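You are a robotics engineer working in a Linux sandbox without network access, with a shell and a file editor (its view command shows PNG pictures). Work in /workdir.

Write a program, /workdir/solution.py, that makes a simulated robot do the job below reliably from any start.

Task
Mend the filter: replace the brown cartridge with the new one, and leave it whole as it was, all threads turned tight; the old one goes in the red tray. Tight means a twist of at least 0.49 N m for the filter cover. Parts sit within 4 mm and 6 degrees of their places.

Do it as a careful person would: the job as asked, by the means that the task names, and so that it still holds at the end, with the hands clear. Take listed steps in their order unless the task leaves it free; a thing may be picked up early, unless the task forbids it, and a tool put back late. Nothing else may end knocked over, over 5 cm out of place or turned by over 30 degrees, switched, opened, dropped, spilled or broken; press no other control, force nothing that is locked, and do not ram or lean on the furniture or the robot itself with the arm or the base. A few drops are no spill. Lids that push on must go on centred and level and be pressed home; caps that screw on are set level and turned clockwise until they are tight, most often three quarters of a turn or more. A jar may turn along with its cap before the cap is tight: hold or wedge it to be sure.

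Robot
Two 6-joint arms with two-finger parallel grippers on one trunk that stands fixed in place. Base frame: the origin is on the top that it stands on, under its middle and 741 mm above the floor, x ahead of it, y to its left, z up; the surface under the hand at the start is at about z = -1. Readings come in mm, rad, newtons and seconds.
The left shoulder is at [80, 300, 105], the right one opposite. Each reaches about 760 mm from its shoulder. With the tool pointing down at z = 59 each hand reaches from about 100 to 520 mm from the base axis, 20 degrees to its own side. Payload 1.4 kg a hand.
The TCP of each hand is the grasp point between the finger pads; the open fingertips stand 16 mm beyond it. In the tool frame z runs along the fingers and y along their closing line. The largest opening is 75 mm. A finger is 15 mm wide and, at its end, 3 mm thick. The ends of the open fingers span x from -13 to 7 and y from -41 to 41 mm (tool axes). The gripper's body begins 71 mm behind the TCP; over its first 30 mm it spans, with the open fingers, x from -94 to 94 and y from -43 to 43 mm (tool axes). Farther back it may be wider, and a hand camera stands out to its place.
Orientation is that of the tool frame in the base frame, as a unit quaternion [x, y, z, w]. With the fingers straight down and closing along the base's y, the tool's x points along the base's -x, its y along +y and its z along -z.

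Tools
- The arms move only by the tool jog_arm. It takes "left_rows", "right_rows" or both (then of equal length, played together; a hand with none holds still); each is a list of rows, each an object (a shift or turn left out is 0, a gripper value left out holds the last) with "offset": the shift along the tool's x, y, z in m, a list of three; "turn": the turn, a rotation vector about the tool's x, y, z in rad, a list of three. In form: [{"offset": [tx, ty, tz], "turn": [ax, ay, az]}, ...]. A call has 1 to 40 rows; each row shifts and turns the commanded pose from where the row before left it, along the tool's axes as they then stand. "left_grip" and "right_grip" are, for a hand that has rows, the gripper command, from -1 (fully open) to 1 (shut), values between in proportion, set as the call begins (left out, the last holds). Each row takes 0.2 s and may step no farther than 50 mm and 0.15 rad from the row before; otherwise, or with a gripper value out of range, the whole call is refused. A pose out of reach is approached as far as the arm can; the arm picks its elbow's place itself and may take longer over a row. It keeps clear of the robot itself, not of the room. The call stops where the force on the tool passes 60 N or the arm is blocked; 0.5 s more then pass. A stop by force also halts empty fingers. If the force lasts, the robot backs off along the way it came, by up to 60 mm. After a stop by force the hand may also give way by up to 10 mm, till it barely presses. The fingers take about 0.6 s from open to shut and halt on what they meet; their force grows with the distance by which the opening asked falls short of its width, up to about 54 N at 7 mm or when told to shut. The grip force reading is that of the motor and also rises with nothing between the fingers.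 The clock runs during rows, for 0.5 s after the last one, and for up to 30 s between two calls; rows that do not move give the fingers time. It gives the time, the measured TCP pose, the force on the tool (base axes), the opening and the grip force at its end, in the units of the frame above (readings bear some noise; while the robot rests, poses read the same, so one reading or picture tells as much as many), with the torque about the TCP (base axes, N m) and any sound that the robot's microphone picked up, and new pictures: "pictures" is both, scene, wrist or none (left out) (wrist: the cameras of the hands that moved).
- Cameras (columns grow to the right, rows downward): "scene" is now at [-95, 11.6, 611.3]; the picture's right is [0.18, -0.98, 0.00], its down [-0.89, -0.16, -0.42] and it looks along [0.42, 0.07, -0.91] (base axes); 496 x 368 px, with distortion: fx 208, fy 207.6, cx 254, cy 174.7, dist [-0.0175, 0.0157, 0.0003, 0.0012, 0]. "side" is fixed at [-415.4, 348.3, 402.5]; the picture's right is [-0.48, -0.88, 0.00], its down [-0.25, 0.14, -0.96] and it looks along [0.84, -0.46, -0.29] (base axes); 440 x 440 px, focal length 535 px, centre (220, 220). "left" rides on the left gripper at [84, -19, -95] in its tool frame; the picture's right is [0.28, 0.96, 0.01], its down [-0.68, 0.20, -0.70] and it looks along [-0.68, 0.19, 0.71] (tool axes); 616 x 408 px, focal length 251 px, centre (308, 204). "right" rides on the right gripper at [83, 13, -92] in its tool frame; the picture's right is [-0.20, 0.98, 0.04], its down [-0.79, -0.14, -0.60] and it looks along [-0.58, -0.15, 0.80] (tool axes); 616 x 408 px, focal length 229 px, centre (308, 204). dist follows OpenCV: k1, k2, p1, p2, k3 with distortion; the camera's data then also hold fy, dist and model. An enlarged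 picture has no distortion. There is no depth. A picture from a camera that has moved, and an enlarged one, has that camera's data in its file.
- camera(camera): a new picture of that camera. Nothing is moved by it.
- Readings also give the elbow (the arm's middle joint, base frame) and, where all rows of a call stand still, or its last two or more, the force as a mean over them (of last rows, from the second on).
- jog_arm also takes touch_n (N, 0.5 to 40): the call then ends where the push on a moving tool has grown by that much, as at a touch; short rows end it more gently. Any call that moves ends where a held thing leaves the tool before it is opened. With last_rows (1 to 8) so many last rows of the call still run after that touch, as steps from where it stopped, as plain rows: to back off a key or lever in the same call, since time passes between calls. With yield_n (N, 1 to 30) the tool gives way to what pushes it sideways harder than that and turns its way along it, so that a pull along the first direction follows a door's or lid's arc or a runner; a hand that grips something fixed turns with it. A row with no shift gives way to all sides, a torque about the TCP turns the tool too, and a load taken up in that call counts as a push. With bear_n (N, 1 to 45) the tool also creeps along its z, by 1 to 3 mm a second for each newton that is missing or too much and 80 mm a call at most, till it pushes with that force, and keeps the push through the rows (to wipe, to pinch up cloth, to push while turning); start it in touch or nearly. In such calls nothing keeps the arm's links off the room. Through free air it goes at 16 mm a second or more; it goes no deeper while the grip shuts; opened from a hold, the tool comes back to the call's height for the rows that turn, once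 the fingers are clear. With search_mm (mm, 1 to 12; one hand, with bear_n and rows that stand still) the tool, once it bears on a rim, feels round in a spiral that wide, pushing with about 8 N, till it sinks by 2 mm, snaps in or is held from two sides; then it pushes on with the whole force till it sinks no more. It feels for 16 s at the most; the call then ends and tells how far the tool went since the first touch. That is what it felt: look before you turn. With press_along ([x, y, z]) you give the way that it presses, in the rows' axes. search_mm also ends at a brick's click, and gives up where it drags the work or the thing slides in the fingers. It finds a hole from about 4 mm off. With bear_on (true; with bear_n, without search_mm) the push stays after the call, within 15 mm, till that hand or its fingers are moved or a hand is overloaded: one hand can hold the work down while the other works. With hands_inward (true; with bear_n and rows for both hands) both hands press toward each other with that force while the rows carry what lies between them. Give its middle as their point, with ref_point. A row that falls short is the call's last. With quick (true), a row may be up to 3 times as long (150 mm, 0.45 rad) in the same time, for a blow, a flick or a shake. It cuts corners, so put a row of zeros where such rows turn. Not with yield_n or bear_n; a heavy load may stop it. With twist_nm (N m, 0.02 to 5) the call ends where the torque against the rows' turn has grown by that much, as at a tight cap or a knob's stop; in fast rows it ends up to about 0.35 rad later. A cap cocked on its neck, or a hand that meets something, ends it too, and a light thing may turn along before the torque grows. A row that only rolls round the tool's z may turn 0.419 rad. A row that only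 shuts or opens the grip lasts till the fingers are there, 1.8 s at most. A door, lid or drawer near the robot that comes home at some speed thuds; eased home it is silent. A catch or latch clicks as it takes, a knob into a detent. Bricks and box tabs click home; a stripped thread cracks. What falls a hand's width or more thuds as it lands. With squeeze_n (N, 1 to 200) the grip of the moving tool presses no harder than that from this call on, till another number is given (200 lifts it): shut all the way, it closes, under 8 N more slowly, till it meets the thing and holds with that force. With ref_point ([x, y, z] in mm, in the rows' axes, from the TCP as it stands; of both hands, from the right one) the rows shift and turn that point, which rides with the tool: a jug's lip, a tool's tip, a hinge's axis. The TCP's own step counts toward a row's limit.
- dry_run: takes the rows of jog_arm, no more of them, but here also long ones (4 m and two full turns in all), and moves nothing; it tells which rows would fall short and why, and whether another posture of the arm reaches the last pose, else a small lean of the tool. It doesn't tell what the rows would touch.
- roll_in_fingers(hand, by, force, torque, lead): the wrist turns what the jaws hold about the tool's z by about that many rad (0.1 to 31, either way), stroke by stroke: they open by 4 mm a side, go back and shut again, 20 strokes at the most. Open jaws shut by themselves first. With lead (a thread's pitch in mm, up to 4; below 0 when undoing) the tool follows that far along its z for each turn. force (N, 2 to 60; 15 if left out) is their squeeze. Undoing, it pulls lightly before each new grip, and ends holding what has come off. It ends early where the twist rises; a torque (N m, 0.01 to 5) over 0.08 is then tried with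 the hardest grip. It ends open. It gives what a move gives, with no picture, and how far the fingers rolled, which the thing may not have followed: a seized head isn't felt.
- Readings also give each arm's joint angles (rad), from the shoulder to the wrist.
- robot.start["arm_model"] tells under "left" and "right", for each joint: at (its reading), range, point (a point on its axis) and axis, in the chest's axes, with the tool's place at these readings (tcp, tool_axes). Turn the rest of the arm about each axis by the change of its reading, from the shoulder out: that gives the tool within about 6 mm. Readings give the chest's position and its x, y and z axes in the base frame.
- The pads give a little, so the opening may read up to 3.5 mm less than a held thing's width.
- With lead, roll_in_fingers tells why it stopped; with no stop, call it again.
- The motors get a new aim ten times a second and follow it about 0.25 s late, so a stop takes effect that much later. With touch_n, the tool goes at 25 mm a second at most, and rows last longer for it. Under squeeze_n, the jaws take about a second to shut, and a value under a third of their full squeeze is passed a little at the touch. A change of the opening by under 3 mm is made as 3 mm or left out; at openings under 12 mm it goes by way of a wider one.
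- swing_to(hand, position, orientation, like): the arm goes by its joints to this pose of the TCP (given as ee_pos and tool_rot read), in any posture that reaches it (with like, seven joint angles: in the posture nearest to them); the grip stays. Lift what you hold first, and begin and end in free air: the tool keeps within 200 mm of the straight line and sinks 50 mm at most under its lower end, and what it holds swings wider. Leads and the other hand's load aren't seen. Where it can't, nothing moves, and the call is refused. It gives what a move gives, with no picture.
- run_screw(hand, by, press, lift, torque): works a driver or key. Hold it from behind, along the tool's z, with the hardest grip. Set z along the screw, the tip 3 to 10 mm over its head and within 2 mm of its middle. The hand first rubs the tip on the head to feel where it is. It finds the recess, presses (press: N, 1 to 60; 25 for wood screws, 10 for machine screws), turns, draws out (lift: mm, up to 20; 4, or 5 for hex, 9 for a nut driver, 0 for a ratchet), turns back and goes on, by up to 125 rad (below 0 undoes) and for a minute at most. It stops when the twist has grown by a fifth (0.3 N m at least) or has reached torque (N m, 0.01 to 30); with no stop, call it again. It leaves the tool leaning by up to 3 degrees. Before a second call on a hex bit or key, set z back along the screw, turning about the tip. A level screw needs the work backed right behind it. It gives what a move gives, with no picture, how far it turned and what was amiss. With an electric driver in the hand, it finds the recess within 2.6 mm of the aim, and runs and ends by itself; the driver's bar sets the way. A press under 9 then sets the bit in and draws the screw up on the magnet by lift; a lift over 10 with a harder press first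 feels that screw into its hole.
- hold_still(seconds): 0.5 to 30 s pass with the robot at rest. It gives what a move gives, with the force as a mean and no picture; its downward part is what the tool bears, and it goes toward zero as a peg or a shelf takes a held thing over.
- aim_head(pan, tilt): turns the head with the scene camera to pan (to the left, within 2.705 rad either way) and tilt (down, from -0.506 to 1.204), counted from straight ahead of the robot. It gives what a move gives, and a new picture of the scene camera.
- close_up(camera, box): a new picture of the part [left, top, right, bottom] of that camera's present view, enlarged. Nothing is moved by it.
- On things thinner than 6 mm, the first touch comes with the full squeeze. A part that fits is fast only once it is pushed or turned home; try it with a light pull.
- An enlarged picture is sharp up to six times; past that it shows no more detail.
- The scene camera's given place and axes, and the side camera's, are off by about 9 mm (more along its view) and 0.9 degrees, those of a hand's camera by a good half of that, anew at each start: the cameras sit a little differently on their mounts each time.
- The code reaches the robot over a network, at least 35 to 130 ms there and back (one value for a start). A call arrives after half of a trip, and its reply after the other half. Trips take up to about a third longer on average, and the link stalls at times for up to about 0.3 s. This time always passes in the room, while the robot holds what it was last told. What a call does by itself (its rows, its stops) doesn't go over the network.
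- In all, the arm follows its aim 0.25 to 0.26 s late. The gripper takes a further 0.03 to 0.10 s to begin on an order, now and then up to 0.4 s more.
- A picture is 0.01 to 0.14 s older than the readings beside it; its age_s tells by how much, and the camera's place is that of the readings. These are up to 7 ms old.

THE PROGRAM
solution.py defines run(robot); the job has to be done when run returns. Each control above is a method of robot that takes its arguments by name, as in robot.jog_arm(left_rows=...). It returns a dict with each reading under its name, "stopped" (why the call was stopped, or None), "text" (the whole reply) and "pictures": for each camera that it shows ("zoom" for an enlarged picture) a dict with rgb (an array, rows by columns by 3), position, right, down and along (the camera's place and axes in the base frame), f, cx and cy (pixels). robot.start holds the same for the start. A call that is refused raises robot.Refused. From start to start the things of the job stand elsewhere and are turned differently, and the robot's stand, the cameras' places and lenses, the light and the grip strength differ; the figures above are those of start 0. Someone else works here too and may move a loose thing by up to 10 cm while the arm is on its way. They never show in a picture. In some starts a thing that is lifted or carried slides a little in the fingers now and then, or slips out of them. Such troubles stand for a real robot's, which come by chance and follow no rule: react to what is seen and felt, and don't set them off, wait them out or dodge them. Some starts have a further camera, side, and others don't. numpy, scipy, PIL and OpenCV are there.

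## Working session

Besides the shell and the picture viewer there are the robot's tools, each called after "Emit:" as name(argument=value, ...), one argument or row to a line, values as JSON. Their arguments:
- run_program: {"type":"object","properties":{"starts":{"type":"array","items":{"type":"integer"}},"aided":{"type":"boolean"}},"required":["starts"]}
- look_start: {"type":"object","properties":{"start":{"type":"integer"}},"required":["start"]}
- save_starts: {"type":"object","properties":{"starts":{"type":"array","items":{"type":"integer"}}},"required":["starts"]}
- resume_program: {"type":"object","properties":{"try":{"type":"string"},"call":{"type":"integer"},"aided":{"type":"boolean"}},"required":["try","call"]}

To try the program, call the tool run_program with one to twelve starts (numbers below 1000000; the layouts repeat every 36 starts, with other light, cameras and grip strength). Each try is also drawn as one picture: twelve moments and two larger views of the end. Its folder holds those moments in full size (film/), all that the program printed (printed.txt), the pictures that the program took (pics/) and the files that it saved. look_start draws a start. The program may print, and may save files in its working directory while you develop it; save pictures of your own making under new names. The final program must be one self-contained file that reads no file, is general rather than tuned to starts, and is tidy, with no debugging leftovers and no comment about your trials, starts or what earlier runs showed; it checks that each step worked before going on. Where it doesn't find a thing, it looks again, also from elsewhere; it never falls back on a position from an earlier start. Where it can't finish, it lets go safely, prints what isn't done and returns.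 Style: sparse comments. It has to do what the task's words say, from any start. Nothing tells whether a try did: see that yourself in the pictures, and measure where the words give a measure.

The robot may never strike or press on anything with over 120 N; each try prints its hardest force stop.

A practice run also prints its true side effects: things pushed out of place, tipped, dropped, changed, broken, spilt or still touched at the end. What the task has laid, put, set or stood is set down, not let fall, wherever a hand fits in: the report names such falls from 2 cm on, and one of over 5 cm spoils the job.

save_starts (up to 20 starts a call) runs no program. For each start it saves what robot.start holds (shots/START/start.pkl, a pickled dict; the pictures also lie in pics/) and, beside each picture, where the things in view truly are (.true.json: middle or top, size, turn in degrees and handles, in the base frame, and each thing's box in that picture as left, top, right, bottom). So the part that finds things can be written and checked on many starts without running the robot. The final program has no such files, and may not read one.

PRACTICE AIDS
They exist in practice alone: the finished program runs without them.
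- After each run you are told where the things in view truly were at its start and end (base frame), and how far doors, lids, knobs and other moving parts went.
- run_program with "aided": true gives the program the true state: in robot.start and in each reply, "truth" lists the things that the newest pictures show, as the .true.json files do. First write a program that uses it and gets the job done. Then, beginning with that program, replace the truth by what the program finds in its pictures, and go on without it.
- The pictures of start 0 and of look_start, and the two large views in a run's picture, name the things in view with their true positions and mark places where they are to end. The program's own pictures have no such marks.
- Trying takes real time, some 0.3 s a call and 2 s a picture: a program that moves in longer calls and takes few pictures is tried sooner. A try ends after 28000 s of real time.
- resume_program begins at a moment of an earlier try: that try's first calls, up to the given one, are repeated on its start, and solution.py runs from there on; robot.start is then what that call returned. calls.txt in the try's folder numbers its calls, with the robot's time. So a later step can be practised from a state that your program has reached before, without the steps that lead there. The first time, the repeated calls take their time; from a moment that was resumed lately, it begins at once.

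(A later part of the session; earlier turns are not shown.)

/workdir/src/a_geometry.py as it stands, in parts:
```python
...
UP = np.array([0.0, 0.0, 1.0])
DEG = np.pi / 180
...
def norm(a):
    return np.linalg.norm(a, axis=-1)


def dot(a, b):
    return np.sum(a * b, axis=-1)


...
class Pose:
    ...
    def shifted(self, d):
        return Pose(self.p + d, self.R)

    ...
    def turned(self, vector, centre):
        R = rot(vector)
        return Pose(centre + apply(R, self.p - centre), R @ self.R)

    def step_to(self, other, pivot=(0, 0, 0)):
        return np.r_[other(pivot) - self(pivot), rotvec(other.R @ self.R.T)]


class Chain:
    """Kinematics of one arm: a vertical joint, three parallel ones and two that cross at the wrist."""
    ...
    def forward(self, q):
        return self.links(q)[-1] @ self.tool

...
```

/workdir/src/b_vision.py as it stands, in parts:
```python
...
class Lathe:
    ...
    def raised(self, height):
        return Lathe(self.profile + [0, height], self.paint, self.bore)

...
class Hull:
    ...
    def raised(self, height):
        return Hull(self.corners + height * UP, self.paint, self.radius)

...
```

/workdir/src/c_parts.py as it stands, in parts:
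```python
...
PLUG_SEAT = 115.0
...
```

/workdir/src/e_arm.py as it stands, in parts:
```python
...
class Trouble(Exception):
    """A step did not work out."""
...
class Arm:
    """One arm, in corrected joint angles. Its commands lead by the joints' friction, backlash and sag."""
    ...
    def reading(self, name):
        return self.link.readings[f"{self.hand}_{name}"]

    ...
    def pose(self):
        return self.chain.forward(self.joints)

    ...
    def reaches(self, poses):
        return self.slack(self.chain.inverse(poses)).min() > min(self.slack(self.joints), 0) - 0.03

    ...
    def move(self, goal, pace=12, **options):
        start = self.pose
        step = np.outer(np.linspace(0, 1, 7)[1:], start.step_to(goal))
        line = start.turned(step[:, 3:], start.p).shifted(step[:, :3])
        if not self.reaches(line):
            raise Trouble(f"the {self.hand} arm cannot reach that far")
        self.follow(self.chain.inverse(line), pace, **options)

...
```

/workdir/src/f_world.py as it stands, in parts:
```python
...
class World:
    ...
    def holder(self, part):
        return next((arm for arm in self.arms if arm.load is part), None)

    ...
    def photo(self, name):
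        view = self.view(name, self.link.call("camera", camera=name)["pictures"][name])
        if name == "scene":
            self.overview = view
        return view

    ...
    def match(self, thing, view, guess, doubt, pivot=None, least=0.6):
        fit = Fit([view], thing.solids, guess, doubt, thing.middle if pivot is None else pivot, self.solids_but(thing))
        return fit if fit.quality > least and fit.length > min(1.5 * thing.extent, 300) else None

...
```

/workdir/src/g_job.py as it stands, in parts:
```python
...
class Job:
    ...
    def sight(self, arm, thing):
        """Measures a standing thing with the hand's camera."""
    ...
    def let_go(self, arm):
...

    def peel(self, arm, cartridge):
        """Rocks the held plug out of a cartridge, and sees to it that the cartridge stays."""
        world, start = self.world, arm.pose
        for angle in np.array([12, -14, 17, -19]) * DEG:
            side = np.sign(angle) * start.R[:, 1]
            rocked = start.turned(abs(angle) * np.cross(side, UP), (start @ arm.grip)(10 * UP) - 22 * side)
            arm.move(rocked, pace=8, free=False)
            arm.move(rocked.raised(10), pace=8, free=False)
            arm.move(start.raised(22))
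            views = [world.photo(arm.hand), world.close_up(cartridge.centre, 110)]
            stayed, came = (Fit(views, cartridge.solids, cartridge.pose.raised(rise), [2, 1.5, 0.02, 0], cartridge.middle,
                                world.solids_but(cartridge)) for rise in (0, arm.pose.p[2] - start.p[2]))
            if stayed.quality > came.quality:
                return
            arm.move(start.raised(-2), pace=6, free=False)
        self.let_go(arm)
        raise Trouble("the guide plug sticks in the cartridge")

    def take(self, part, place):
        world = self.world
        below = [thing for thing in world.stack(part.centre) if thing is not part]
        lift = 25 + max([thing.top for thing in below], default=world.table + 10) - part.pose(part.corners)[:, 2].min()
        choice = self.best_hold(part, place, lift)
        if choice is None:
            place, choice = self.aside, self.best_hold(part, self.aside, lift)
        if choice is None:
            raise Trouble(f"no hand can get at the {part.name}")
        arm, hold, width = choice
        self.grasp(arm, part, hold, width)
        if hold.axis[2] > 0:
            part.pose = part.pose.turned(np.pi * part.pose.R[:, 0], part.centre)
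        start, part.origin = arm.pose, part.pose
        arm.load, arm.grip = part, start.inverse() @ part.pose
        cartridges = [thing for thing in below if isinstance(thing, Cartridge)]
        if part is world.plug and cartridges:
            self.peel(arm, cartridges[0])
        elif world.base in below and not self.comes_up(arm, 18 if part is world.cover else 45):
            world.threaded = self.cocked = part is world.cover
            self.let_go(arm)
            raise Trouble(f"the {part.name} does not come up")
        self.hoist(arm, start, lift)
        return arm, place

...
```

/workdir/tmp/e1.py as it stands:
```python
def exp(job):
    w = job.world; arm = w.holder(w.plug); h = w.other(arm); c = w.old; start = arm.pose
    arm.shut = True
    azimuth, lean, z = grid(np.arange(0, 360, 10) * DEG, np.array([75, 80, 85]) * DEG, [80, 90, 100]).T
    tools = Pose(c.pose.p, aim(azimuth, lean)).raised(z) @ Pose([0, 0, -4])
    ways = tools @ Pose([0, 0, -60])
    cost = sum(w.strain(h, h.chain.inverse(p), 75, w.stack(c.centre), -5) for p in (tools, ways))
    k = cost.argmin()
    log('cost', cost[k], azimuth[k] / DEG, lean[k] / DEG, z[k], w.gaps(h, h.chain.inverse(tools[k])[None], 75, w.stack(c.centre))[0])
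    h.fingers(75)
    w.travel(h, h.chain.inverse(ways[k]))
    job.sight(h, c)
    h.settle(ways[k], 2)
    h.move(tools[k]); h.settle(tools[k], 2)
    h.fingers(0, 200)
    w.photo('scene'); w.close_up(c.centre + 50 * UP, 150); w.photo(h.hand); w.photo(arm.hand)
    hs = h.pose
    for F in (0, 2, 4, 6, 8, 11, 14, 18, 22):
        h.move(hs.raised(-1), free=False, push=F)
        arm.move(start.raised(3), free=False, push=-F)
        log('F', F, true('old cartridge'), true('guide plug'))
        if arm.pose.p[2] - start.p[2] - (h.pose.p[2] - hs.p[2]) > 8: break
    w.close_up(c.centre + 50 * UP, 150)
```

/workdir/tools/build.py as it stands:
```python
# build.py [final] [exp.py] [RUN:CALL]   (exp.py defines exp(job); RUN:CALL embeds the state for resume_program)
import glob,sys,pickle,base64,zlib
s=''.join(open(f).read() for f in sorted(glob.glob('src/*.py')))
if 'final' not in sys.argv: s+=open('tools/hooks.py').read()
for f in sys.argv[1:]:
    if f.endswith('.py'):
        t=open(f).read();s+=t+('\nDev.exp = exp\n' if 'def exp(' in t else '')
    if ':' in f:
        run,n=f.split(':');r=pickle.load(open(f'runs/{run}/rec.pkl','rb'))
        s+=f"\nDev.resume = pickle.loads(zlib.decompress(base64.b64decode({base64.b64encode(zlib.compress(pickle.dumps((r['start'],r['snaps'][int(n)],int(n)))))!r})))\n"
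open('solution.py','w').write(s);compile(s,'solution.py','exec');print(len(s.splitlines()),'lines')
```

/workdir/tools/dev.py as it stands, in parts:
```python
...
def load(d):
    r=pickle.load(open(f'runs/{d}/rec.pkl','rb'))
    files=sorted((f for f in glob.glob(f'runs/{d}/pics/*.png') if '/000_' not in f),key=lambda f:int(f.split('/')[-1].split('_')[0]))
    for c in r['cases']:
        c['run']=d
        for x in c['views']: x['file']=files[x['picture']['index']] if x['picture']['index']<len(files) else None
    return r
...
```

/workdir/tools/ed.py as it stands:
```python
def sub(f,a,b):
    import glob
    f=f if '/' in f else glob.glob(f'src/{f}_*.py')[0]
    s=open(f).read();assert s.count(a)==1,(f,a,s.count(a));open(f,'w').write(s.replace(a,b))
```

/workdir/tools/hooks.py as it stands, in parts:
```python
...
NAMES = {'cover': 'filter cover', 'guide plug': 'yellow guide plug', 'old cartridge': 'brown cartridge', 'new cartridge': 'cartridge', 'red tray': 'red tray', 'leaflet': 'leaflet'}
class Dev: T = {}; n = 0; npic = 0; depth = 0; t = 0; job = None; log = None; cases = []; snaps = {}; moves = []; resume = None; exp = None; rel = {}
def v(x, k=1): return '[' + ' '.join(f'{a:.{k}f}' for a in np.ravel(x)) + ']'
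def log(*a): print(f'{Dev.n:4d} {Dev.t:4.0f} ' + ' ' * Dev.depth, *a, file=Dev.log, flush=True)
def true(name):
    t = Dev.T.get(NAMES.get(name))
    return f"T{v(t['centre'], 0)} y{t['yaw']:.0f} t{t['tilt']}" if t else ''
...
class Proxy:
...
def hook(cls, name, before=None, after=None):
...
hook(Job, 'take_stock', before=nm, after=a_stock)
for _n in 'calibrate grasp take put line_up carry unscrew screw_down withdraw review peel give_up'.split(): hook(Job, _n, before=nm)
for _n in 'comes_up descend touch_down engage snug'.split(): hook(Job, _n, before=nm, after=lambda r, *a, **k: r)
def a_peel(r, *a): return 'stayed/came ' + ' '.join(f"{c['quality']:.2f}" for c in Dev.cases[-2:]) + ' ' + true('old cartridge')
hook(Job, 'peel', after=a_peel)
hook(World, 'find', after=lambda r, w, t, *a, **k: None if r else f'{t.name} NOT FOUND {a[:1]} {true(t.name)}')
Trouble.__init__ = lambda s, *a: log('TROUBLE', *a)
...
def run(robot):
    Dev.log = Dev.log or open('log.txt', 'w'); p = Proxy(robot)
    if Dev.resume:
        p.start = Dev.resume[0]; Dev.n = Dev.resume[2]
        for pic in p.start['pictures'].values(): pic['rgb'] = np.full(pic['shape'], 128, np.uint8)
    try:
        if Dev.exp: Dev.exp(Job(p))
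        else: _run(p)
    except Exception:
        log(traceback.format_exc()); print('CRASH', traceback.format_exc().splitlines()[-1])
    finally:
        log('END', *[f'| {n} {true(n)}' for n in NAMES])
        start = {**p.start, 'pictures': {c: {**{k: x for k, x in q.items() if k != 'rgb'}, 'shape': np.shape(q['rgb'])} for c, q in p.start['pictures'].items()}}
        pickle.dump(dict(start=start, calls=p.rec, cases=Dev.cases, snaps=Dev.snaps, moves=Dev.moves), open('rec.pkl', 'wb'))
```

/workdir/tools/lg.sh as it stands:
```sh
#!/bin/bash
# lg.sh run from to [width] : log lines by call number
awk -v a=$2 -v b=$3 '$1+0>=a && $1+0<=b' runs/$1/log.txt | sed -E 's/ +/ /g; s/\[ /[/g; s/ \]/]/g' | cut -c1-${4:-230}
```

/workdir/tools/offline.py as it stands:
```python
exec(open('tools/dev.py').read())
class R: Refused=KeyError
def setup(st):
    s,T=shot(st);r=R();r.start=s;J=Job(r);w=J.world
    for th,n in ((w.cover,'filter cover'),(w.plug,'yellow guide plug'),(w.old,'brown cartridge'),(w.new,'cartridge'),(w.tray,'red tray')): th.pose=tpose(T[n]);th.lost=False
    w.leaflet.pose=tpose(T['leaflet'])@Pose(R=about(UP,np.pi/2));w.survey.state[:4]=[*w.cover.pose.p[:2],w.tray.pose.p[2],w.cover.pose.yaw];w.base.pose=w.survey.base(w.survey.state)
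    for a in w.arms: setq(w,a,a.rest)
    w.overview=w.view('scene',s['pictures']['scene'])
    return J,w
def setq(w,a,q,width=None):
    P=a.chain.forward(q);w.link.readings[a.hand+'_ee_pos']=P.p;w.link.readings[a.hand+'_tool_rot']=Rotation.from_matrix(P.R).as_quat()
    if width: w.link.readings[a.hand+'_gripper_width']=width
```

View /workdir/tmp/a.png

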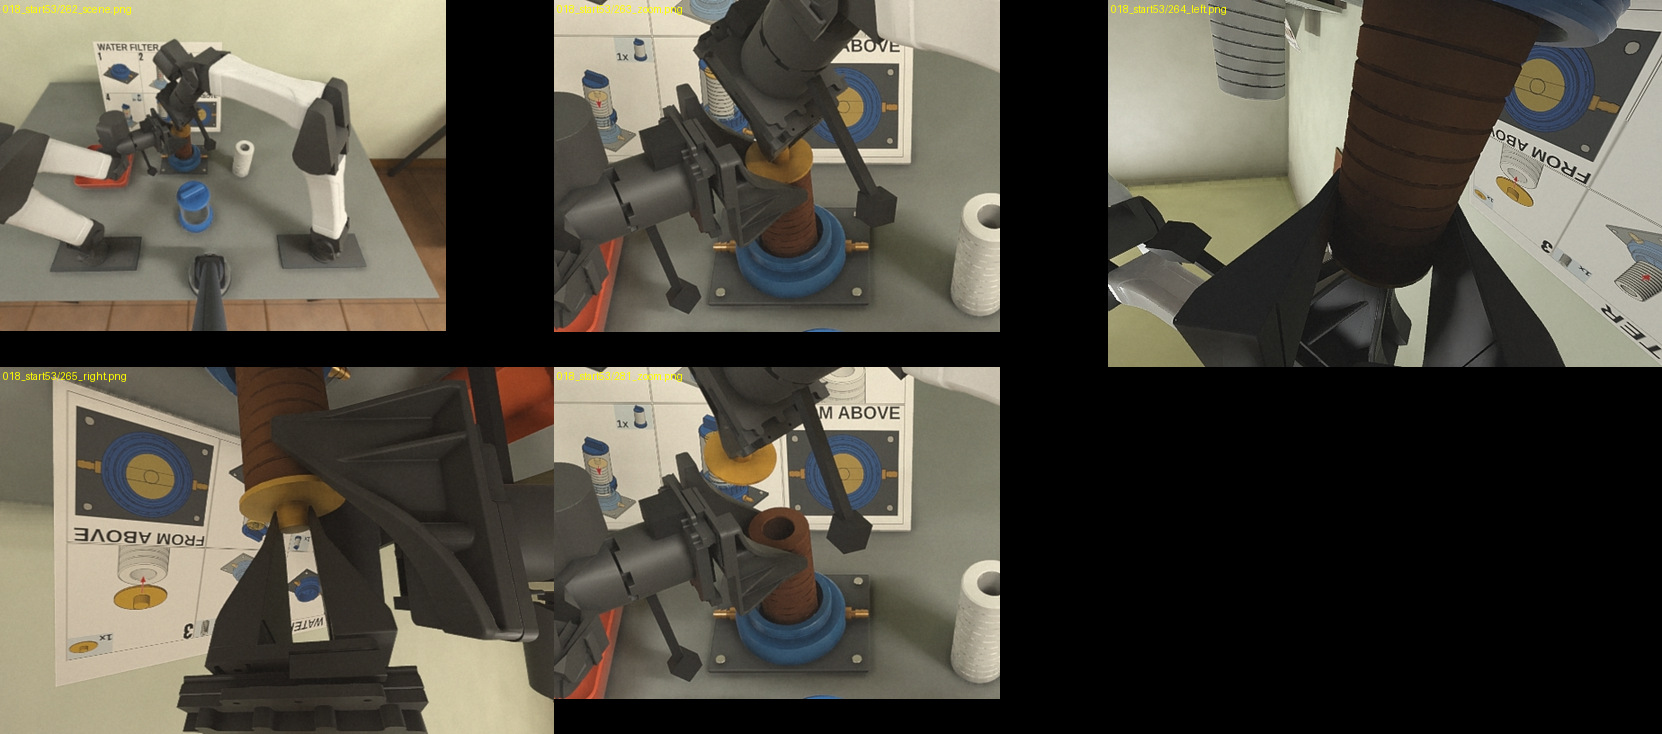

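```bash
cd /workdir && python3 - <<'E' | cut -c1-200
exec(open('tools/dev.py').read())
r=pickle.load(open('runs/018_start53/rec.pkl','rb'))
for m in r['moves'][2:]:
    print(m['n'],m['hand'],(m['cmd']-m['meas'])/DEG,m['force'],m['torque'],m['drag'])
print(r['calls'][-4][2]['text'])
E
```

```text
227 left [ 0.43  0.82 -0.44 -1.11  0.91  0.6 ] [-3.6, 2.4, 4.1] [0.17, 0.11, -0.04] [ 0.97  1.   -0.16 -1.    0.97  1.  ]
229 right [-0.36  1.35 -2.28  1.88 -0.38 -0.07] [-5.6, -6.3, -0.8] [0.05, -0.17, -0.06] [-0.76  1.   -1.    1.   -0.57 -0.08]
230 left [ 0.34  0.39  0.7   4.01  0.87 -0.86] [1.0, 1.4, 1.4] [-0.12, 0.0, -0.04] [ 0.96 -0.16  0.49  1.    1.   -1.  ]
231 right [-0.2  -0.96 -2.71  0.64 -0.14 -0.36] [-3.5, -3.9, -1.3] [0.17, -0.15, -0.06] [-0.66 -0.03 -1.    1.   -0.39 -0.49]
232 left [ 0.34  0.12  1.86  5.69  1.29 -0.79] [5.5, -2.3, 0.7] [-0.12, -0.05, 0.08] [ 0.69 -1.    1.    0.67  1.   -1.  ]
233 right [ 0.15 -2.18 -2.58 -1.1   0.07 -0.25] [-3.7, -3.2, -4.9] [0.03, -0.23, -0.12] [-0.07 -0.28 -1.    1.   -0.21 -0.33]
234 left [-0.05  1.61  2.24  6.56  0.41 -0.66] [2.0, -0.9, 5.6] [0.07, 0.06, 0.1] [-0.06 -0.34  1.   -0.11  0.26 -1.  ]
235 right [ 0.51 -3.21 -2.71 -4.86  1.23  0.47] [-0.1, 0.0, -3.0] [0.01, 0.0, 0.02] [ 0.78 -0.59 -0.56 -1.    1.    0.45]
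236 left [-0.13  2.55  1.68 10.01  0.27 -0.57] [0.4, 0.0, 6.4] [-0.12, -0.08, -0.02] [-0.38  0.17 -0.08  1.   -0.05 -1.  ]
237 right [ 0.6  -3.41 -3.49 -5.97  1.17  0.88] [-1.6, -2.0, -5.0] [0.0, 0.02, 0.08] [ 1.   -0.27 -0.73 -1.    1.    1.  ]
238 left [-0.14  3.13  1.83 10.99  0.13 -0.44] [-4.9, 0.6, 11.5] [0.04, 0.0, 0.08] [-1.    0.73 -1.   -0.68 -0.86 -1.  ]
239 right [ 0.59 -5.15 -2.21 -7.65 -0.98  0.89] [4.5, 1.7, -0.7] [-0.11, 0.03, 0.02] [ 1.   -0.74  0.74 -1.   -1.    1.  ]
240 left [-0.3   2.64  3.96 14.15 -0.08  0.03] [3.9, -0.2, 11.9] [-0.19, 0.03, 0.01] [-1.   -1.    0.84 -1.   -1.   -0.48]
241 right [ 0.51 -1.33 -0.83 -1.51 -0.66  0.7 ] [0.5, -0.8, -2.4] [-0.14, 0.02, -0.01] [ 1.    0.43  0.73 -1.   -1.    1.  ]
time_s: 429.6
left_ee_pos: [379.5, 86.2, 98.3]
left_tool_rot: [0.365, 0.659, -0.331, 0.568]
left_ft_force: [-3.5, 1.3, 11.0]
left_torque: [-0.06, 0.04, 0.09]
left_gripper_width: 54.1
left_grip_force: 52.4
left_joint angles: [0.309, -0.023, 0.0, 2.695, -0.922, 0.852, -0.098]
left_elbow: [73.0, 296.0, 368.8]
right_ee_pos: [368.6, 89.7, 173.1]
right_tool_rot: [-0.339, 0.882, 0.122, 0.302]
right_ft_force: [4.5, 1.7, -0.7]
right_torque: [-0.11, 0.03, 0.02]
right_gripper_width: 16.6
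right_grip_force: 26.7
right_joint angles: [0.922, 0.463, 0.0, 1.155, 0.869, 1.676, 0.154]
right_elbow: [143.0, -190.1, 341.1]
right joints allow a turn about the tool's z of: [1.92, -2.269]
chest position: [-0.1, 0.0, 105.0]
chest axes: [[1.0, 0.0, 0.0], [0.0, 1.0, 0.0], [0.0, 0.0, 1.0]]
head pan, tilt: [0.0, 0.949]
```

```bash
cd /workdir && grep -A1 "comes_up [lr]" runs/017_start53/log.txt | grep follow | head -6 | sed -E 's/ +/ /g' | cut -c1-150; grep -B1 "touch_down>" runs/017_start0/log.txt | grep follow | sed -E 's/ +/ /g' | cut -c1-150; sed -n '239,243p' runs/018_start53/calls.txt | cut -c1-400
```

```text
 46 81 follow> l[379 85 182] az-43 ln48 e[0.0 0.2 -17.0]1.7 F[-2 2 -14] Tz-0.12 w16 B[381 81 105] T[370 84 104] y-43 t0 
 60 108 follow> r[379 75 183] az47 ln54 e[0.6 0.1 -16.5]0.5 F[1 0 -18] Tz-0.01 w16 B[383 78 107] T[370 84 106] y50 t0 
 73 136 follow> l[378 83 184] az-38 ln48 e[-0.1 -0.1 -16.9]1.8 F[-1 2 -14] Tz-0.14 w16 B[380 80 107] T[370 84 107] y143 t0 
 86 162 follow> r[378 75 185] az50 ln54 e[0.7 0.3 -16.0]0.8 F[-1 -1 -17] Tz-0.05 w16 B[382 78 109] T[370 84 108] y-127 t0 
 99 190 follow> l[379 83 185] az-38 ln48 e[0.1 -0.1 -16.9]1.8 F[-3 2 -14] Tz-0.11 w16 B[380 80 108] T[370 84 109] y-37 t0 
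 112 216 follow> r[379 76 190] az51 ln55 e[1.1 0.1 -16.3]0.8 F[-1 -0 -15] Tz-0.02 w16 B[383 78 110] T[370 84 110] y53 t0 
 188 385 follow> l[387 342 155] az1 ln51 e[3.7 2.0 5.0]1.4 F[1 2 4] Tz0.07 w16 B[395 342 80] T[386 344 81] y-179 t2 
 226 426 follow> r[352 -219 30] az15 ln37 e[5.3 1.8 5.7]1.4 F[-1 1 6] Tz0.01 w17 B[356 -218 10] T[358 -213 13] y-89 t2 
 265 464 follow> r[224 201 109] az90 ln55 e[-0.5 0.5 4.4]0.6 F[-0 0 2] Tz-0.01 w53 B[225 209 72] T[215 207 66] y-14 t1 
 304 503 follow> r[309 -31 121] az45 ln45 e[-0.3 0.2 -0.4]0.2 F[-2 1 8] Tz-0.02 w53 B[311 -29 82] T[308 -26 82] y-55 t0 
 359 553 follow> r[309 -33 166] az75 ln36 e[-1.0 -0.7 -2.0]0.4 F[3 4 7] Tz0.05 w17 B[310 -29 148] T[306 -25 148] y-1 t0 
 403 606 follow> l[310 -25 201] az-45 ln50 e[-0.1 0.1 -0.8]0.2 F[0 0 6] Tz-0.09 w16 B[310 -30 121] T[306 -27 120] y135 t0 
239 429.6 s jog_arm
240 430.6 s jog_arm
241 431.5 s jog_arm
242 431.6 s close_up
```

```bash
cd /workdir && python3 - <<'E'
s=open('tmp/e1.py').read()
a=s.index("    w.photo('scene'); w.close_up");s=s[:a]+'''    hs = h.pose
    for d in (2, 4, 6, 9, 12, 16, 22, 30, 40):
        arm.move(start.raised(d), free=False)
        log('D', d, h.reading('ft_force'), true('old cartridge'))
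        if arm.pose.p[2] - start.p[2] - (h.pose.p[2] - hs.p[2]) > 8: break
'''
open('tmp/e1.py','w').write(s)
E
python3 tools/build.py tmp/e1.py 017_start53:215
```

```text
1852 lines
```

Emit:
resume_program(
  try="017_start53",
  call=215,
  aided=true,
)

```text
start 53: the program ran to its end; ended at 426 s after 16 calls; force stops 0; side effects: wr cartridge old is still touched; wr guide is still touched; picture: runs/019_start53/film.png
truly, at the start (base frame, mm): cartridge middle [321.0, -106.0, 55.0], turned 44.0 degrees; yellow guide plug middle [370.0, 84.0, 141.0], turned -90.0 degrees; filter cover middle [370.0, 84.0, 104.0], turned -90.0 degrees; brown cartridge middle [370.0, 84.0, 75.0], turned -90.0 degrees; scrap top [331.0, 338.0, -3.0], turned -89.0 degrees; red tray middle [331.0, 338.0, 10.0], turned -89.0 degrees; leaflet middle [595.0, 165.0, 125.0], turned -91.0 degrees
truly, at the end (base frame, mm): cartridge middle [321.0, -106.0, 55.0], turned 44.0 degrees; yellow guide plug middle [369.0, 83.0, 164.0], turned -91.0 degrees; filter cover middle [161.0, 39.0, 74.0], turned 121.0 degrees; brown cartridge middle [369.0, 82.0, 80.0], turned -91.0 degrees; scrap top [331.0, 338.0, -3.0], turned -89.0 degrees; leaflet middle [595.0, 165.0, 125.0], turned -91.0 degrees; red tray middle [331.0, 338.0, 10.0], turned -89.0 degrees
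```

```bash
cd /workdir && tools/lg.sh 019_start53 222 999 170
```

```text
 222 416 follow> l[380 81 111] az-60 ln85 e[-0.1 -0.7 -0.5]0.2 F[-0 0 3] Tz-0.01 w75 
 223 418 fingers> l 0 -> 54.1 force 53.9 at[380.4 81.5 111.4] 
 225 419 follow> r[379 76 157] az45 ln35 e[-0.8 -0.5 -2.8]0.6 F[-6 -7 -1] Tz-0.01 w17 B[381 79 137] T[370 82 142] y-91 t1 
 225 419 D 2 [1.3, -0.1, 2.9] T[369 83 75] y-91 t0
 226 420 follow> r[378 74 161] az45 ln35 e[-1.2 -1.8 -0.9]0.6 F[-2 -4 -10] Tz0.0 w17 B[380 78 141] T[370 81 145] y-92 t1 
 226 420 D 4 [-0.5, 1.4, 3.9] T[369 82 78] y-91 t1
 227 421 follow> r[379 74 161] az44 ln35 e[-0.7 -1.9 -2.4]0.6 F[-4 -6 -11] Tz0.0 w17 B[381 78 142] T[370 81 145] y-92 t1 
 227 421 D 6 [-1.4, 1.7, 5.5] T[370 82 79] y-91 t1
 228 422 follow> r[379 74 161] az44 ln35 e[-0.7 -1.9 -5.8]0.7 F[-4 -6 -9] Tz-0.03 w17 B[381 78 141] T[370 81 145] y-92 t1 
 228 422 D 9 [-0.5, -0.7, 3.9] T[370 82 79] y-91 t1
 229 424 follow> r[379 74 161] az44 ln34 e[-0.7 -1.7 -8.4]1.5 F[-4 -6 -7] Tz0.01 w17 B[381 78 142] T[370 81 146] y-92 t1 
 229 424 D 12 [0.9, -0.4, 3.0] T[370 82 79] y-91 t1
 230 424 follow> r[379 74 163] az44 ln34 e[-0.8 -1.8 -10.8]1.5 F[1 -3 -9] Tz-0.01 w17 B[381 78 143] T[370 81 146] y-92 t1 
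 230 424 D 16 [-2.2, 1.8, 4.2] T[369 82 79] y-91 t1
 231 426 follow> r[378 76 180] az45 ln35 e[-1.3 0.3 0.8]0.2 F[1 -1 -4] Tz0.06 w17 B[380 80 161] T[369 83 164] y-91 t0 
 231 426 D 22 [-0.2, -0.1, 2.5] T[369 82 80] y-91 t1
 231 426 END | cover T[161 39 74] y121 t0 | guide plug T[369 83 164] y-91 t0 | old cartridge T[369 82 80] y-91 t1 | new cartridge T[321 -106 55] y44 t0 | red tray T[331 3
```

```bash
cd /workdir && for s in 0 37 39 42 45 48 49 51 55; do echo -n "$s: "; tac runs/017_start$s/log.txt | awk '/carry guide plug/{print; exit} {print}' | tac | awk '/ touch_down [lr]/{on=1; printf "#%s ", $1} on&&/follow>/{match($0,/F\[[^]]*\]/); f=substr($0,RSTART,RLENGTH); match($0,/ T\[[^]]*\] y[-0-9]* t[0-9]*/); printf "%s%s | ", f, substr($0,RSTART,RLENGTH)} /touch_down>/{exit}' | sed -E 's/ +/ /g; s/ y-?[0-9]+//g' | cut -c1-170; tail -1 runs/017_start$s/log.txt | grep -oE "(plug|new cartridge) T\[[^]]*\]" | tr '\n' ' '; echo; done
```

```text
0: #357 F[4 4 4] T[306 -25 149] t0 | F[3 4 7] T[306 -25 148] t0 | 
plug T[306 -25 148] new cartridge T[307 -26 81] 
37: #342 F[3 6 5] T[336 110 146] t0 | F[4 4 9] T[336 110 146] t0 | 
plug T[336 110 146] new cartridge T[335 109 80] 
39: #340 F[2 2 6] T[286 -55 145] t2 | F[1 2 8] T[285 -56 143] t2 | 
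plug T[285 -56 143] new cartridge T[286 -55 75] 
42: #332 F[4 1 5] T[314 -121 146] t1 | F[3 1 8] T[313 -122 143] t1 | 
plug T[313 -122 143] new cartridge T[313 -121 76] 
45: #332 F[4 1 6] T[370 -95 148] t1 | F[3 3 7] T[369 -96 146] t1 | 
plug T[369 -95 146] new cartridge T[370 -94 79] 
48: #340 F[3 -5 4] T[326 -35 148] t0 | F[1 -2 4] T[325 -34 147] t0 | 
plug T[325 -34 147] new cartridge T[326 -34 78] 
49: #357 F[2 4 4] T[323 -56 146] t1 | F[3 4 7] T[322 -57 145] t1 | 
plug T[321 -56 144] new cartridge T[322 -55 77] 
51: #350 F[3 -5 6] T[318 -78 143] t0 | F[3 -5 8] T[318 -78 143] t0 | 
plug T[318 -79 143] new cartridge T[319 -78 74] 
55: #375 F[2 -3 3] T[251 -56 148] t1 | F[3 -4 8] T[251 -56 147] t1 | 
plug T[251 -56 147] new cartridge T[251 -57 78] 
```

```bash
cd /workdir && cat > tmp/k1.py <<'E'
exec(open('tools/dev.py').read())
def tau(ch,m):
    q=m['meas'];P=ch.forward(q);J=np.array([P.step_to(ch.forward(q+1e-4*e))/1e-4 for e in np.eye(6)]);J[:,:3]/=1000
    return -J@np.r_[m['force'],m['torque']]
for d in sys.argv[1:]:
    r=pickle.load(open(f'runs/{d}/rec.pkl','rb'))
    for m in r['moves'][2:]:
        ch=Chain(r['start'],m['hand']);t=tau(ch,m);e=(m['cmd']-m['meas'])*Arm.STIFFNESS/1000
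        if len(r['moves'])<50 or abs(e[3])>0.55: print(m['n'],m['hand'][0],'pred',e[:5],'read',t[:5])
E
python3 tmp/k1.py 018_start53 019_start53 017_start48 017_start55 | cut -c1-150
```

```text
227 l pred [ 0.57  1.07 -0.58 -0.19  0.16] read [-0.05  1.27  0.2   0.31  0.37]
229 r pred [-0.47  1.77 -2.99  0.33 -0.07] read [-0.17  0.29 -1.6  -1.78 -0.06]
230 l pred [0.45 0.51 0.92 0.7  0.15] read [ 0.62  0.53  0.68  0.35 -0.18]
231 r pred [-0.26 -1.26 -3.55  0.11 -0.02] read [-0.09 -0.06 -1.14 -1.05 -0.  ]
232 l pred [0.45 0.16 2.44 0.99 0.23] read [ 0.53  0.36  1.93  0.68 -0.61]
233 r pred [ 0.2  -2.86 -3.38 -0.19  0.01] read [-0.33 -1.85 -2.4  -1.42 -0.03]
234 l pred [-0.07  2.1   2.93  1.15  0.07] read [ 0.24  1.88  2.51  1.17 -0.2 ]
235 r pred [ 0.67 -4.21 -3.54 -0.85  0.22] read [-0.06 -1.42 -1.08 -0.34  0.05]
236 l pred [-0.17  3.34  2.2   1.75  0.05] read [0.07 2.35 2.5  1.37 0.1 ]
237 r pred [ 0.79 -4.46 -4.57 -1.04  0.2 ] read [-0.09 -2.22 -2.24 -1.12  0.1 ]
238 l pred [-0.19  4.1   2.4   1.92  0.02] read [-0.78  3.97  2.76  1.8   0.76]
239 r pred [ 0.78 -6.74 -2.9  -1.34 -0.17] read [ 1.21 -0.72  0.33  0.7  -0.41]
240 l pred [-0.4   3.45  5.19  2.47 -0.01] read [ 0.78  4.2   5.27  2.61 -0.27]
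241 r pred [ 0.67 -1.75 -1.09 -0.26 -0.11] read [ 0.48 -1.29 -1.12 -0.57 -0.18]
222 l pred [ 0.16  1.06  1.13 -0.26  0.05] read [-0.05  0.98  0.96  0.47  0.1 ]
225 r pred [-0.56  1.21 -2.01  0.22  0.14] read [-0.21  0.23 -1.86 -2.01  0.08]
226 r pred [-0.51 -2.28 -1.9   0.16  0.17] read [ 0.27 -4.03 -3.86 -1.71 -0.01]
227 r pred [-0.16 -1.82 -2.6  -0.17  0.15] read [ 0.45 -4.58 -4.94 -2.58 -0.01]
228 r pred [-0.03  1.28 -3.6   0.36  0.11] read [ 0.59 -3.47 -4.18 -2.39 -0.11]
229 r pred [ 0.21  0.75 -2.3   0.19  0.04] read [ 0.25 -2.69 -3.6  -2.29 -0.  ]
230 r pred [ 0.57 -3.06 -3.55  0.32 -0.01] read [ 1.23 -3.99 -3.21 -1.07 -0.32]
231 r pred [ 0.39 -2.42 -1.56  0.2  -0.09] read [ 0.65 -1.76 -1.3  -0.36 -0.2 ]
61 r pred [ 0.83 -2.66  1.16 -0.73  0.21] read [ 0.27 -0.53  1.25  0.6   0.  ]
74 l pred [ 0.76 -2.41  1.1  -0.55 -0.19] read [ 0.23  0.18  2.    1.   -0.07]
88 r pred [ 0.97 -2.71  1.48 -0.72  0.22] read [ 0.68  0.08  2.16  1.02 -0.19]
101 l pred [ 0.62 -2.68  1.47 -0.56  0.07] read [ 0.8  -0.15  2.01  1.1  -0.17]
114 r pred [ 0.81 -2.84  1.89 -0.74  0.22] read [ 0.88 -0.27  1.85  0.94 -0.08]
127 l pred [ 0.62 -2.61  1.11 -0.59 -0.07] read [ 0.41  0.29  2.27  1.11 -0.23]
140 r pred [ 0.49 -3.27  2.38 -0.82  0.26] read [ 0.48 -0.36  1.45  0.72 -0.02]
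153 l pred [ 0.78 -3.07  1.58 -0.68  0.15] read [ 0.45 -0.21  2.09  1.21 -0.19]
166 r pred [ 0.7  -2.81  1.88 -0.75  0.23] read [ 0.43 -0.16  1.68  0.74 -0.01]
184 l pred [-0.24 -2.02 -0.   -0.58 -0.12] read [-0.5  -0.28  0.53  0.53  0.2 ]
186 l pred [ 0.01 -1.73 -0.39 -0.58  0.18] read [-0.47 -0.32  0.53  0.59  0.31]
190 l pred [ 0.21 -1.81  0.44 -0.6  -0.18] read [ 0.28 -0.29  0.24  0.28 -0.21]
342 l pred [-0.19  1.28  2.14  0.63 -0.18] read [-0.06  1.73  2.08  1.   -0.02]
380 l pred [ 0.64 -2.94 -0.16 -0.6   0.14] read [ 0.37  0.17  1.75  1.62 -0.1 ]
381 l pred [ 0.15 -2.87 -0.43 -0.57  0.09] read [ 0.07 -0.06  1.64  1.57  0.  ]
382 l pred [-0.3  -3.11 -0.28 -0.55  0.02] read [-0.39 -0.33  1.    1.04  0.19]
383 l pred [-0.08 -3.11 -0.14 -0.56 -0.06] read [-0.21 -0.62  1.15  1.29  0.05]
392 l pred [ 0.58 -2.74  0.06 -0.61 -0.04] read [ 0.56 -0.16  1.68  0.99 -0.1 ]
393 l pred [ 0.29 -2.24 -0.01 -0.57  0.02] read [-0.18 -0.48  1.3   0.77 -0.01]
510 l pred [-22.68  13.43 -19.58   3.26  -9.96] read [ 0.11 -0.69 -0.81 -0.79  0.08]
47 l pred [ 0.24 -2.85  0.99 -0.7  -0.21] read [ 0.62 -0.48  1.84  0.82 -0.31]
61 l pred [ 0.42 -3.21  1.77 -0.77 -0.25] read [ 0.34 -0.5   1.72  0.97 -0.03]
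75 l pred [-0.21 -2.67  1.22 -0.69 -0.23] read [-0.34  0.08  1.88  0.75  0.16]
89 l pred [ 0.17 -2.69  1.49 -0.71 -0.28] read [ 0.35  0.37  2.27  1.03 -0.06]
103 l pred [ 0.19 -2.84  1.67 -0.77  0.17] read [-0.11 -0.06  1.93  0.85  0.09]
117 l pred [ 0.2  -2.72  1.73 -0.81  0.16] read [0.26 0.44 2.29 1.05 0.02]
131 l pred [ 0.27 -2.71  1.7  -0.78 -0.01] read [-0.25  0.45  2.57  1.16  0.17]
145 l pred [ 0.3  -2.61  1.6  -0.77 -0.02] read [-0.14  0.21  2.01  0.92  0.14]
159 l pred [-0.21 -2.68  1.7  -0.78 -0.27] read [-0.04  0.34  2.07  0.85  0.05]
173 l pred [ 0.16 -2.52  1.53 -0.78 -0.21] read [-0.34  0.33  2.07  0.92  0.2 ]
191 l pred [-1.   -0.34  0.72 -0.66 -0.16] read [-0.6   0.2   0.67  0.32  0.38]
193 l pred [ 0.81 -0.57  1.02 -0.67  0.25] read [ 0.3  -0.02  0.69  0.5  -0.19]
194 l pred [ 0.81  0.63  0.46 -0.6   0.26] read [ 0.55  0.24  0.53  0.13 -0.36]
195 l pred [ 0.75 -0.71  1.15 -0.68  0.23] read [ 0.36  0.29  1.08  0.55 -0.25]
196 l pred [ 0.47  0.24  0.35 -0.6   0.18] read [ 0.57  0.3   1.09  0.57 -0.38]
197 l pred [-0.57  1.15  1.36 -0.71 -0.22] read [ 0.    0.88  2.    0.44 -0.13]
427 l pred [-0.67 -1.83  1.66 -0.62 -0.19] read [-0.46  0.95  2.1   1.02  0.16]
431 l pred [-0.69 -2.95  1.7  -0.64  0.1 ] read [ 0.02  0.03  2.13  1.27 -0.34]
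550 r pred [ 13.17  14.96 -13.71   2.78   4.22] read [-1.14  0.68  2.01  1.3   0.19]
```

```bash
cd /workdir && cat > tmp/e2.py <<'E'

def exp(job):
    w = job.world; arm = w.holder(w.plug); arm.shut = True
    start = arm.pose
    log('nominal', v(job.homes[w.plug].point + w.plug.middle), true('new cartridge'))
    for F in (4, 8, 12, 16, 20, 25, 30, 10, 0):
        arm.move(start.raised(-2), free=False, push=F)
        log('F', F, true('new cartridge'))
    job.let_go(arm)
    job.sight(arm, w.plug)
E
python3 tools/build.py tmp/e2.py 017_start51:352
```

```text
1841 lines
```

Emit:
resume_program(
  try="017_start51",
  call=352,
  aided=true,
)

```text
start 51: the program ran to its end; ended at 637 s after 17 calls; force stops 0; side effects: none; picture: runs/020_start51/film.png
truly, at the start (base frame, mm): cartridge middle [128.0, -215.0, 54.0], turned 88.0 degrees; yellow guide plug middle [318.0, -78.0, 140.0], turned -100.0 degrees; filter cover middle [318.0, -78.0, 102.0], turned -100.0 degrees; brown cartridge middle [318.0, -78.0, 74.0], turned -100.0 degrees; scrap top [233.0, 104.0, -5.0], turned -121.0 degrees; red tray middle [233.0, 104.0, 9.0], turned -121.0 degrees; leaflet middle [571.0, -43.0, 124.0], turned -92.0 degrees
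truly, at the end (base frame, mm): cartridge middle [319.0, -78.0, 74.0], turned 148.0 degrees; yellow guide plug middle [318.0, -78.0, 140.0], turned -105.0 degrees; filter cover middle [357.0, 258.0, 72.0], turned -179.0 degrees; brown cartridge middle [231.0, 101.0, 58.0], turned -76.0 degrees; red tray middle [233.0, 104.0, 9.0], turned -121.0 degrees; leaflet middle [571.0, -43.0, 124.0], turned -92.0 degrees
```

```bash
cd /workdir && tools/lg.sh 020_start51 0 999 170
```

```text
 353 619 nominal [314.8 -79.5 144.3] T[319 -78 74] y148 t0
 355 621 follow> l[312 -78 169] az-59 ln36 e[-0.0 -0.2 1.9]0.1 F[2 -3 9] Tz0.08 w17 B[314 -80 148] T[318 -78 143] y-106 t0 
 355 621 F 4 T[319 -78 74] y148 t0
 356 622 follow> l[312 -77 168] az-59 ln36 e[-0.5 0.5 0.8]0.2 F[3 -4 12] Tz0.02 w17 B[313 -79 147] T[318 -78 143] y-106 t1 
 356 622 F 8 T[319 -78 74] y148 t0
 357 623 follow> l[312 -77 166] az-59 ln36 e[-0.3 1.2 -1.2]0.3 F[-0 -4 14] Tz0.06 w17 B[313 -79 145] T[318 -78 141] y-106 t0 
 357 623 F 12 T[319 -78 74] y148 t0
 358 624 follow> l[311 -76 164] az-59 ln36 e[-1.1 2.1 -2.3]0.7 F[-2 1 11] Tz0.07 w17 B[313 -78 144] T[318 -78 141] y-105 t0 
 358 624 F 16 T[319 -78 74] y148 t0
 359 625 follow> l[311 -75 164] az-59 ln35 e[-1.2 2.4 -3.1]1.0 F[-2 3 11] Tz0.04 w17 B[312 -77 143] T[318 -78 141] y-105 t0 
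 359 625 F 20 T[319 -78 74] y148 t0
 360 626 follow> l[311 -75 161] az-59 ln35 e[-1.6 2.5 -5.9]1.5 F[-2 1 18] Tz0.03 w17 B[312 -77 140] T[318 -78 140] y-105 t0 
 360 626 F 25 T[319 -78 74] y148 t0
 361 627 follow> l[310 -75 154] az-59 ln34 e[-2.2 3.4 -12.8]2.5 F[1 -1 23] Tz-0.04 w17 B[311 -76 133] T[318 -78 140] y-105 t0 
 361 627 F 30 T[319 -78 74] y148 t0
 362 628 follow> l[312 -77 164] az-59 ln36 e[-0.5 0.8 -3.0]0.6 F[-0 1 3] Tz-0.03 w17 B[313 -79 143] T[318 -78 140] y-105 t0 
 362 628 F 10 T[319 -78 74] y148 t0
 363 630 follow> l[312 -78 166] az-59 ln36 e[-0.1 -0.1 -0.5]0.2 F[-1 2 -4] Tz-0.03 w17 B[314 -80 146] T[318 -78 140] y-105 t0 
 363 630 F 0 T[319 -78 74] y148 t0
 365 632 fingers> l 27 -> 26.6 force 0.0 at[312.2 -77.7 165.1] 
 366 633 follow> l[312 -78 167] az-59 ln36 e[0.0 -0.0 -0.7]0.1 F[-4 4 -4] Tz0.05 w27 
 367 634 fingers> l 49 -> 48.5 force 0.0 at[312.3 -77.8 169.7] 
 368 636 follow> l[300 -55 231] az-59 ln36 e[1.4 -0.0 -0.2]0.3 F[-1 1 -4] Tz0.11 w48 
 369 636 match> guide plug left ok q0.90 L230 d[0.5 -0.2 0.6][0.1 -0.4 0.0] at[314.0 -79.9 145.4] y75 t0.6 T[318 -78 140] y-105 t0 
 369 636 END | cover T[357 258 72] y-179 t0 | guide plug T[318 -78 140] y-105 t0 | old cartridge T[231 101 58] y-76 t0 | new cartridge T[319 -78 74] y148 t0 | red tray T[
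```

```bash
cd /workdir
python3 - <<'E'
exec(open('tools/ed.py').read())
sub('tools/build.py','''        s+=f"\\nDev.resume = pickle.loads(zlib.decompress(base64.b64decode({base64.b64encode(zlib.compress(pickle.dumps((r['start'],r['snaps'][int(n)],int(n)))))!r})))\\n"''',
'''        last=r['calls'][int(n)-1-min(r['snaps'])+(1 if min(r['snaps']) else 0)][2]
        s+=f"\\nDev.resumes.append(pickle.loads(zlib.decompress(base64.b64decode({base64.b64encode(zlib.compress(pickle.dumps((r['start'],r['snaps'][int(n)],int(n),list(last['left_ee_pos'])+list(last['right_ee_pos'])+[last['time_s']]))))!r}))))\\n"''')
sub('tools/hooks.py','resume = None;','resume = None; resumes = [];')
sub('tools/hooks.py','''p = Proxy(robot)
''','''p = Proxy(robot)
    if Dev.resumes: Dev.resume = min(Dev.resumes, key=lambda r: norm(np.r_[robot.start['left_ee_pos'], robot.start['right_ee_pos'], robot.start['time_s']] - r[3]))
''')
s=open('src/g_job.py').read()
a=s.index('    def peel(');b=s.index('    def take(')
s=s[:a]+'''    def rock_out(self, arm, cartridge):
        """Rocks the held plug from side to side till it lifts aside and the cartridge stays where it stood."""
        world, start, mouth = self.world, arm.pose, (PLUG_SEAT + 10) * UP
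        for angle in np.array([13, -16, 19, -22, 25, -25]) * DEG:
            side = np.sign(angle) * start.R[:, 1]
            rocked = start.turned(abs(angle) * np.cross(side, UP), cartridge.pose(mouth) - 22 * side)
            if not arm.reaches(rocked.shifted(20 * side).raised(np.array([0, 12]))):
                continue
            arm.move(rocked, pace=8, free=False)
            arm.move(rocked.shifted(side * dot(side, rocked.p - arm.pose.p)).raised(8), pace=8, free=False)
            arm.move(rocked.shifted(28 * side).raised(12), pace=8, free=False)
            fit = world.match(cartridge, world.photo(arm.hand), cartridge.pose, [3, 2, 0.03, 0])
            if fit and norm(fit.pose(mouth) - cartridge.pose(mouth)) < 0.3 * norm(arm.load.pose(10 * UP) - cartridge.pose(mouth)):
                arm.move(start.raised(24))
                return
            arm.move(start, pace=8, free=False)
        self.let_go(arm)
        raise Trouble("the guide plug sticks in the cartridge")

'''+s[b:]
open('src/g_job.py','w').write(s)
sub('g','self.peel(arm','self.rock_out(arm')
sub('tools/hooks.py','review peel give_up','review rock_out give_up')
s=open('tools/hooks.py').read();a=s.index('def a_peel');b=s.index("hook(World, 'find'");open('tools/hooks.py','w').write(s[:a]+s[b:])
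E
cat > tmp/e3.py <<'E'

def exp(job):
    w = job.world; arm = w.holder(w.plug); arm.shut = True
    job.rock_out(arm, w.old)
E
python3 tools/build.py tmp/e3.py 017_start53:215 017_start37:214 017_start55:222 017_start51:218 017_start0:212
```

```text
1843 lines
```

Emit:
resume_program(
  try="017_start53",
  call=215,
  aided=true,
)

```text
start 53: the program ran to its end; ended at 412 s after 7 calls; force stops 0; side effects: wr guide is still touched; picture: runs/021_start53/film.png
truly, at the start (base frame, mm): cartridge middle [321.0, -106.0, 55.0], turned 44.0 degrees; yellow guide plug middle [370.0, 84.0, 141.0], turned -90.0 degrees; filter cover middle [370.0, 84.0, 104.0], turned -90.0 degrees; brown cartridge middle [370.0, 84.0, 75.0], turned -90.0 degrees; scrap top [331.0, 338.0, -3.0], turned -89.0 degrees; red tray middle [331.0, 338.0, 10.0], turned -89.0 degrees; leaflet middle [595.0, 165.0, 125.0], turned -91.0 degrees
truly, at the end (base frame, mm): cartridge middle [321.0, -106.0, 55.0], turned 44.0 degrees; yellow guide plug middle [370.0, 82.0, 168.0], turned -92.0 degrees; filter cover middle [161.0, 39.0, 74.0], turned 121.0 degrees; brown cartridge middle [369.0, 84.0, 75.0], turned -93.0 degrees; scrap top [331.0, 338.0, -3.0], turned -89.0 degrees; leaflet middle [595.0, 165.0, 125.0], turned -91.0 degrees; red tray middle [331.0, 338.0, 10.0], turned -89.0 degrees
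```

Emit:
resume_program(
  try="017_start55",
  call=222,
  aided=true,
)

```text
start 55: the program ran to its end; ended at 448 s after 7 calls; force stops 0; side effects: wr guide is still touched; picture: runs/022_start55/film.png
truly, at the start (base frame, mm): cartridge middle [147.0, -194.0, 58.0], turned 176.0 degrees; yellow guide plug middle [251.0, -56.0, 144.0], turned -124.0 degrees; filter cover middle [251.0, -56.0, 107.0], turned -124.0 degrees; brown cartridge middle [251.0, -56.0, 78.0], turned -124.0 degrees; scrap top [358.0, 212.0, -1.0], turned -170.0 degrees; red tray middle [358.0, 212.0, 13.0], turned -170.0 degrees; leaflet middle [519.0, -129.0, 128.0], turned -121.0 degrees
truly, at the end (base frame, mm): cartridge middle [147.0, -194.0, 58.0], turned 176.0 degrees; yellow guide plug middle [254.0, -57.0, 169.0], turned -123.0 degrees; filter cover middle [297.0, 396.0, 76.0], turned -150.0 degrees; brown cartridge middle [252.0, -55.0, 78.0], turned -124.0 degrees; scrap top [358.0, 212.0, -1.0], turned -170.0 degrees; leaflet middle [519.0, -129.0, 128.0], turned -121.0 degrees; red tray middle [358.0, 212.0, 13.0], turned -170.0 degrees
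```

```bash
cd /workdir && tools/lg.sh 021_start53 0 999 150; tools/lg.sh 022_start55 0 999 150
```

```text
 216 404 rock_out right old cartridge
 218 407 !! MOVED brown cartridge [370 84 75] -> [376 78 78] tilt 9
 218 407 follow> r[393 62 159] az57 ln36 e[9.8 -10.0 -3.3]3.3 F[6 6 4] Tz0.0 w17 B[393 69 140] T[385 70 144] y-94 t10 
 219 409 !! MOVED brown cartridge [376 78 78] -> [369 84 75] tilt 0
 219 409 follow> r[373 81 172] az62 ln37 e[-0.5 -1.0 1.9]0.1 F[-6 -6 -5] Tz0.0 w17 B[372 88 153] T[361 90 158] y-93 t13 
 220 410 follow> r[363 90 174] az62 ln37 e[-0.9 -2.2 0.4]0.5 F[-5 -8 -5] Tz0.1 w17 B[362 97 156] T[351 98 160] y-93 t13 
 221 410 match> old cartridge right ok q0.99 L264 d[-0.1 3.5 -2.4][0.1 -0.2 -0.0] at[381.6 82.1 71.7] y90 t0.3 T[369 84 75] y-93 t0 
 222 412 follow> r[379 76 183] az44 ln35 e[-0.8 -0.3 1.1]0.2 F[-5 -8 -6] Tz-0.01 w17 B[381 80 163] T[370 82 168] y-92 t0 
 222 412 END | cover T[161 39 74] y121 t0 | guide plug T[370 82 168] y-92 t0 | old cartridge T[369 84 75] y-93 t0 | new cartridge T[321 -106 55] y44 t
 223 439 rock_out left old cartridge
 225 443 !! MOVED brown cartridge [251 -58 78] -> [244 -60 81] tilt 8
 225 443 follow> l[232 -59 166] az-55 ln36 e[-10.6 -4.6 -1.0]3.6 F[0 -4 4] Tz0.04 w17 B[238 -62 148] T[236 -65 146] y-125 t9 
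 226 445 !! MOVED brown cartridge [244 -60 81] -> [252 -55 78] tilt 0
 226 445 follow> l[254 -49 175] az-50 ln36 e[0.8 1.8 -0.2]0.4 F[-1 0 -4] Tz-0.02 w17 B[261 -51 157] T[261 -54 156] y-123 t12 
 227 446 follow> l[271 -42 180] az-50 ln37 e[2.1 2.6 0.9]0.2 F[-3 4 -4] Tz0.1 w17 B[277 -44 162] T[277 -47 161] y-123 t12 
 228 446 match> old cartridge left ok q0.97 L230 d[2.3 2.3 -0.8][0.3 0.1 0.0] at[251.4 -53.7 77.4] y52 t0.3 T[252 -55 78] y-124 t0 
 229 448 follow> l[251 -51 187] az-67 ln34 e[3.3 1.7 0.4]0.5 F[-3 5 -4] Tz0.02 w17 B[254 -55 168] T[254 -57 169] y-123 t1 
 229 448 END | cover T[297 396 76] y-150 t0 | guide plug T[254 -57 169] y-123 t1 | old cartridge T[252 -55 78] y-124 t0 | new cartridge T[147 -194 58]
```

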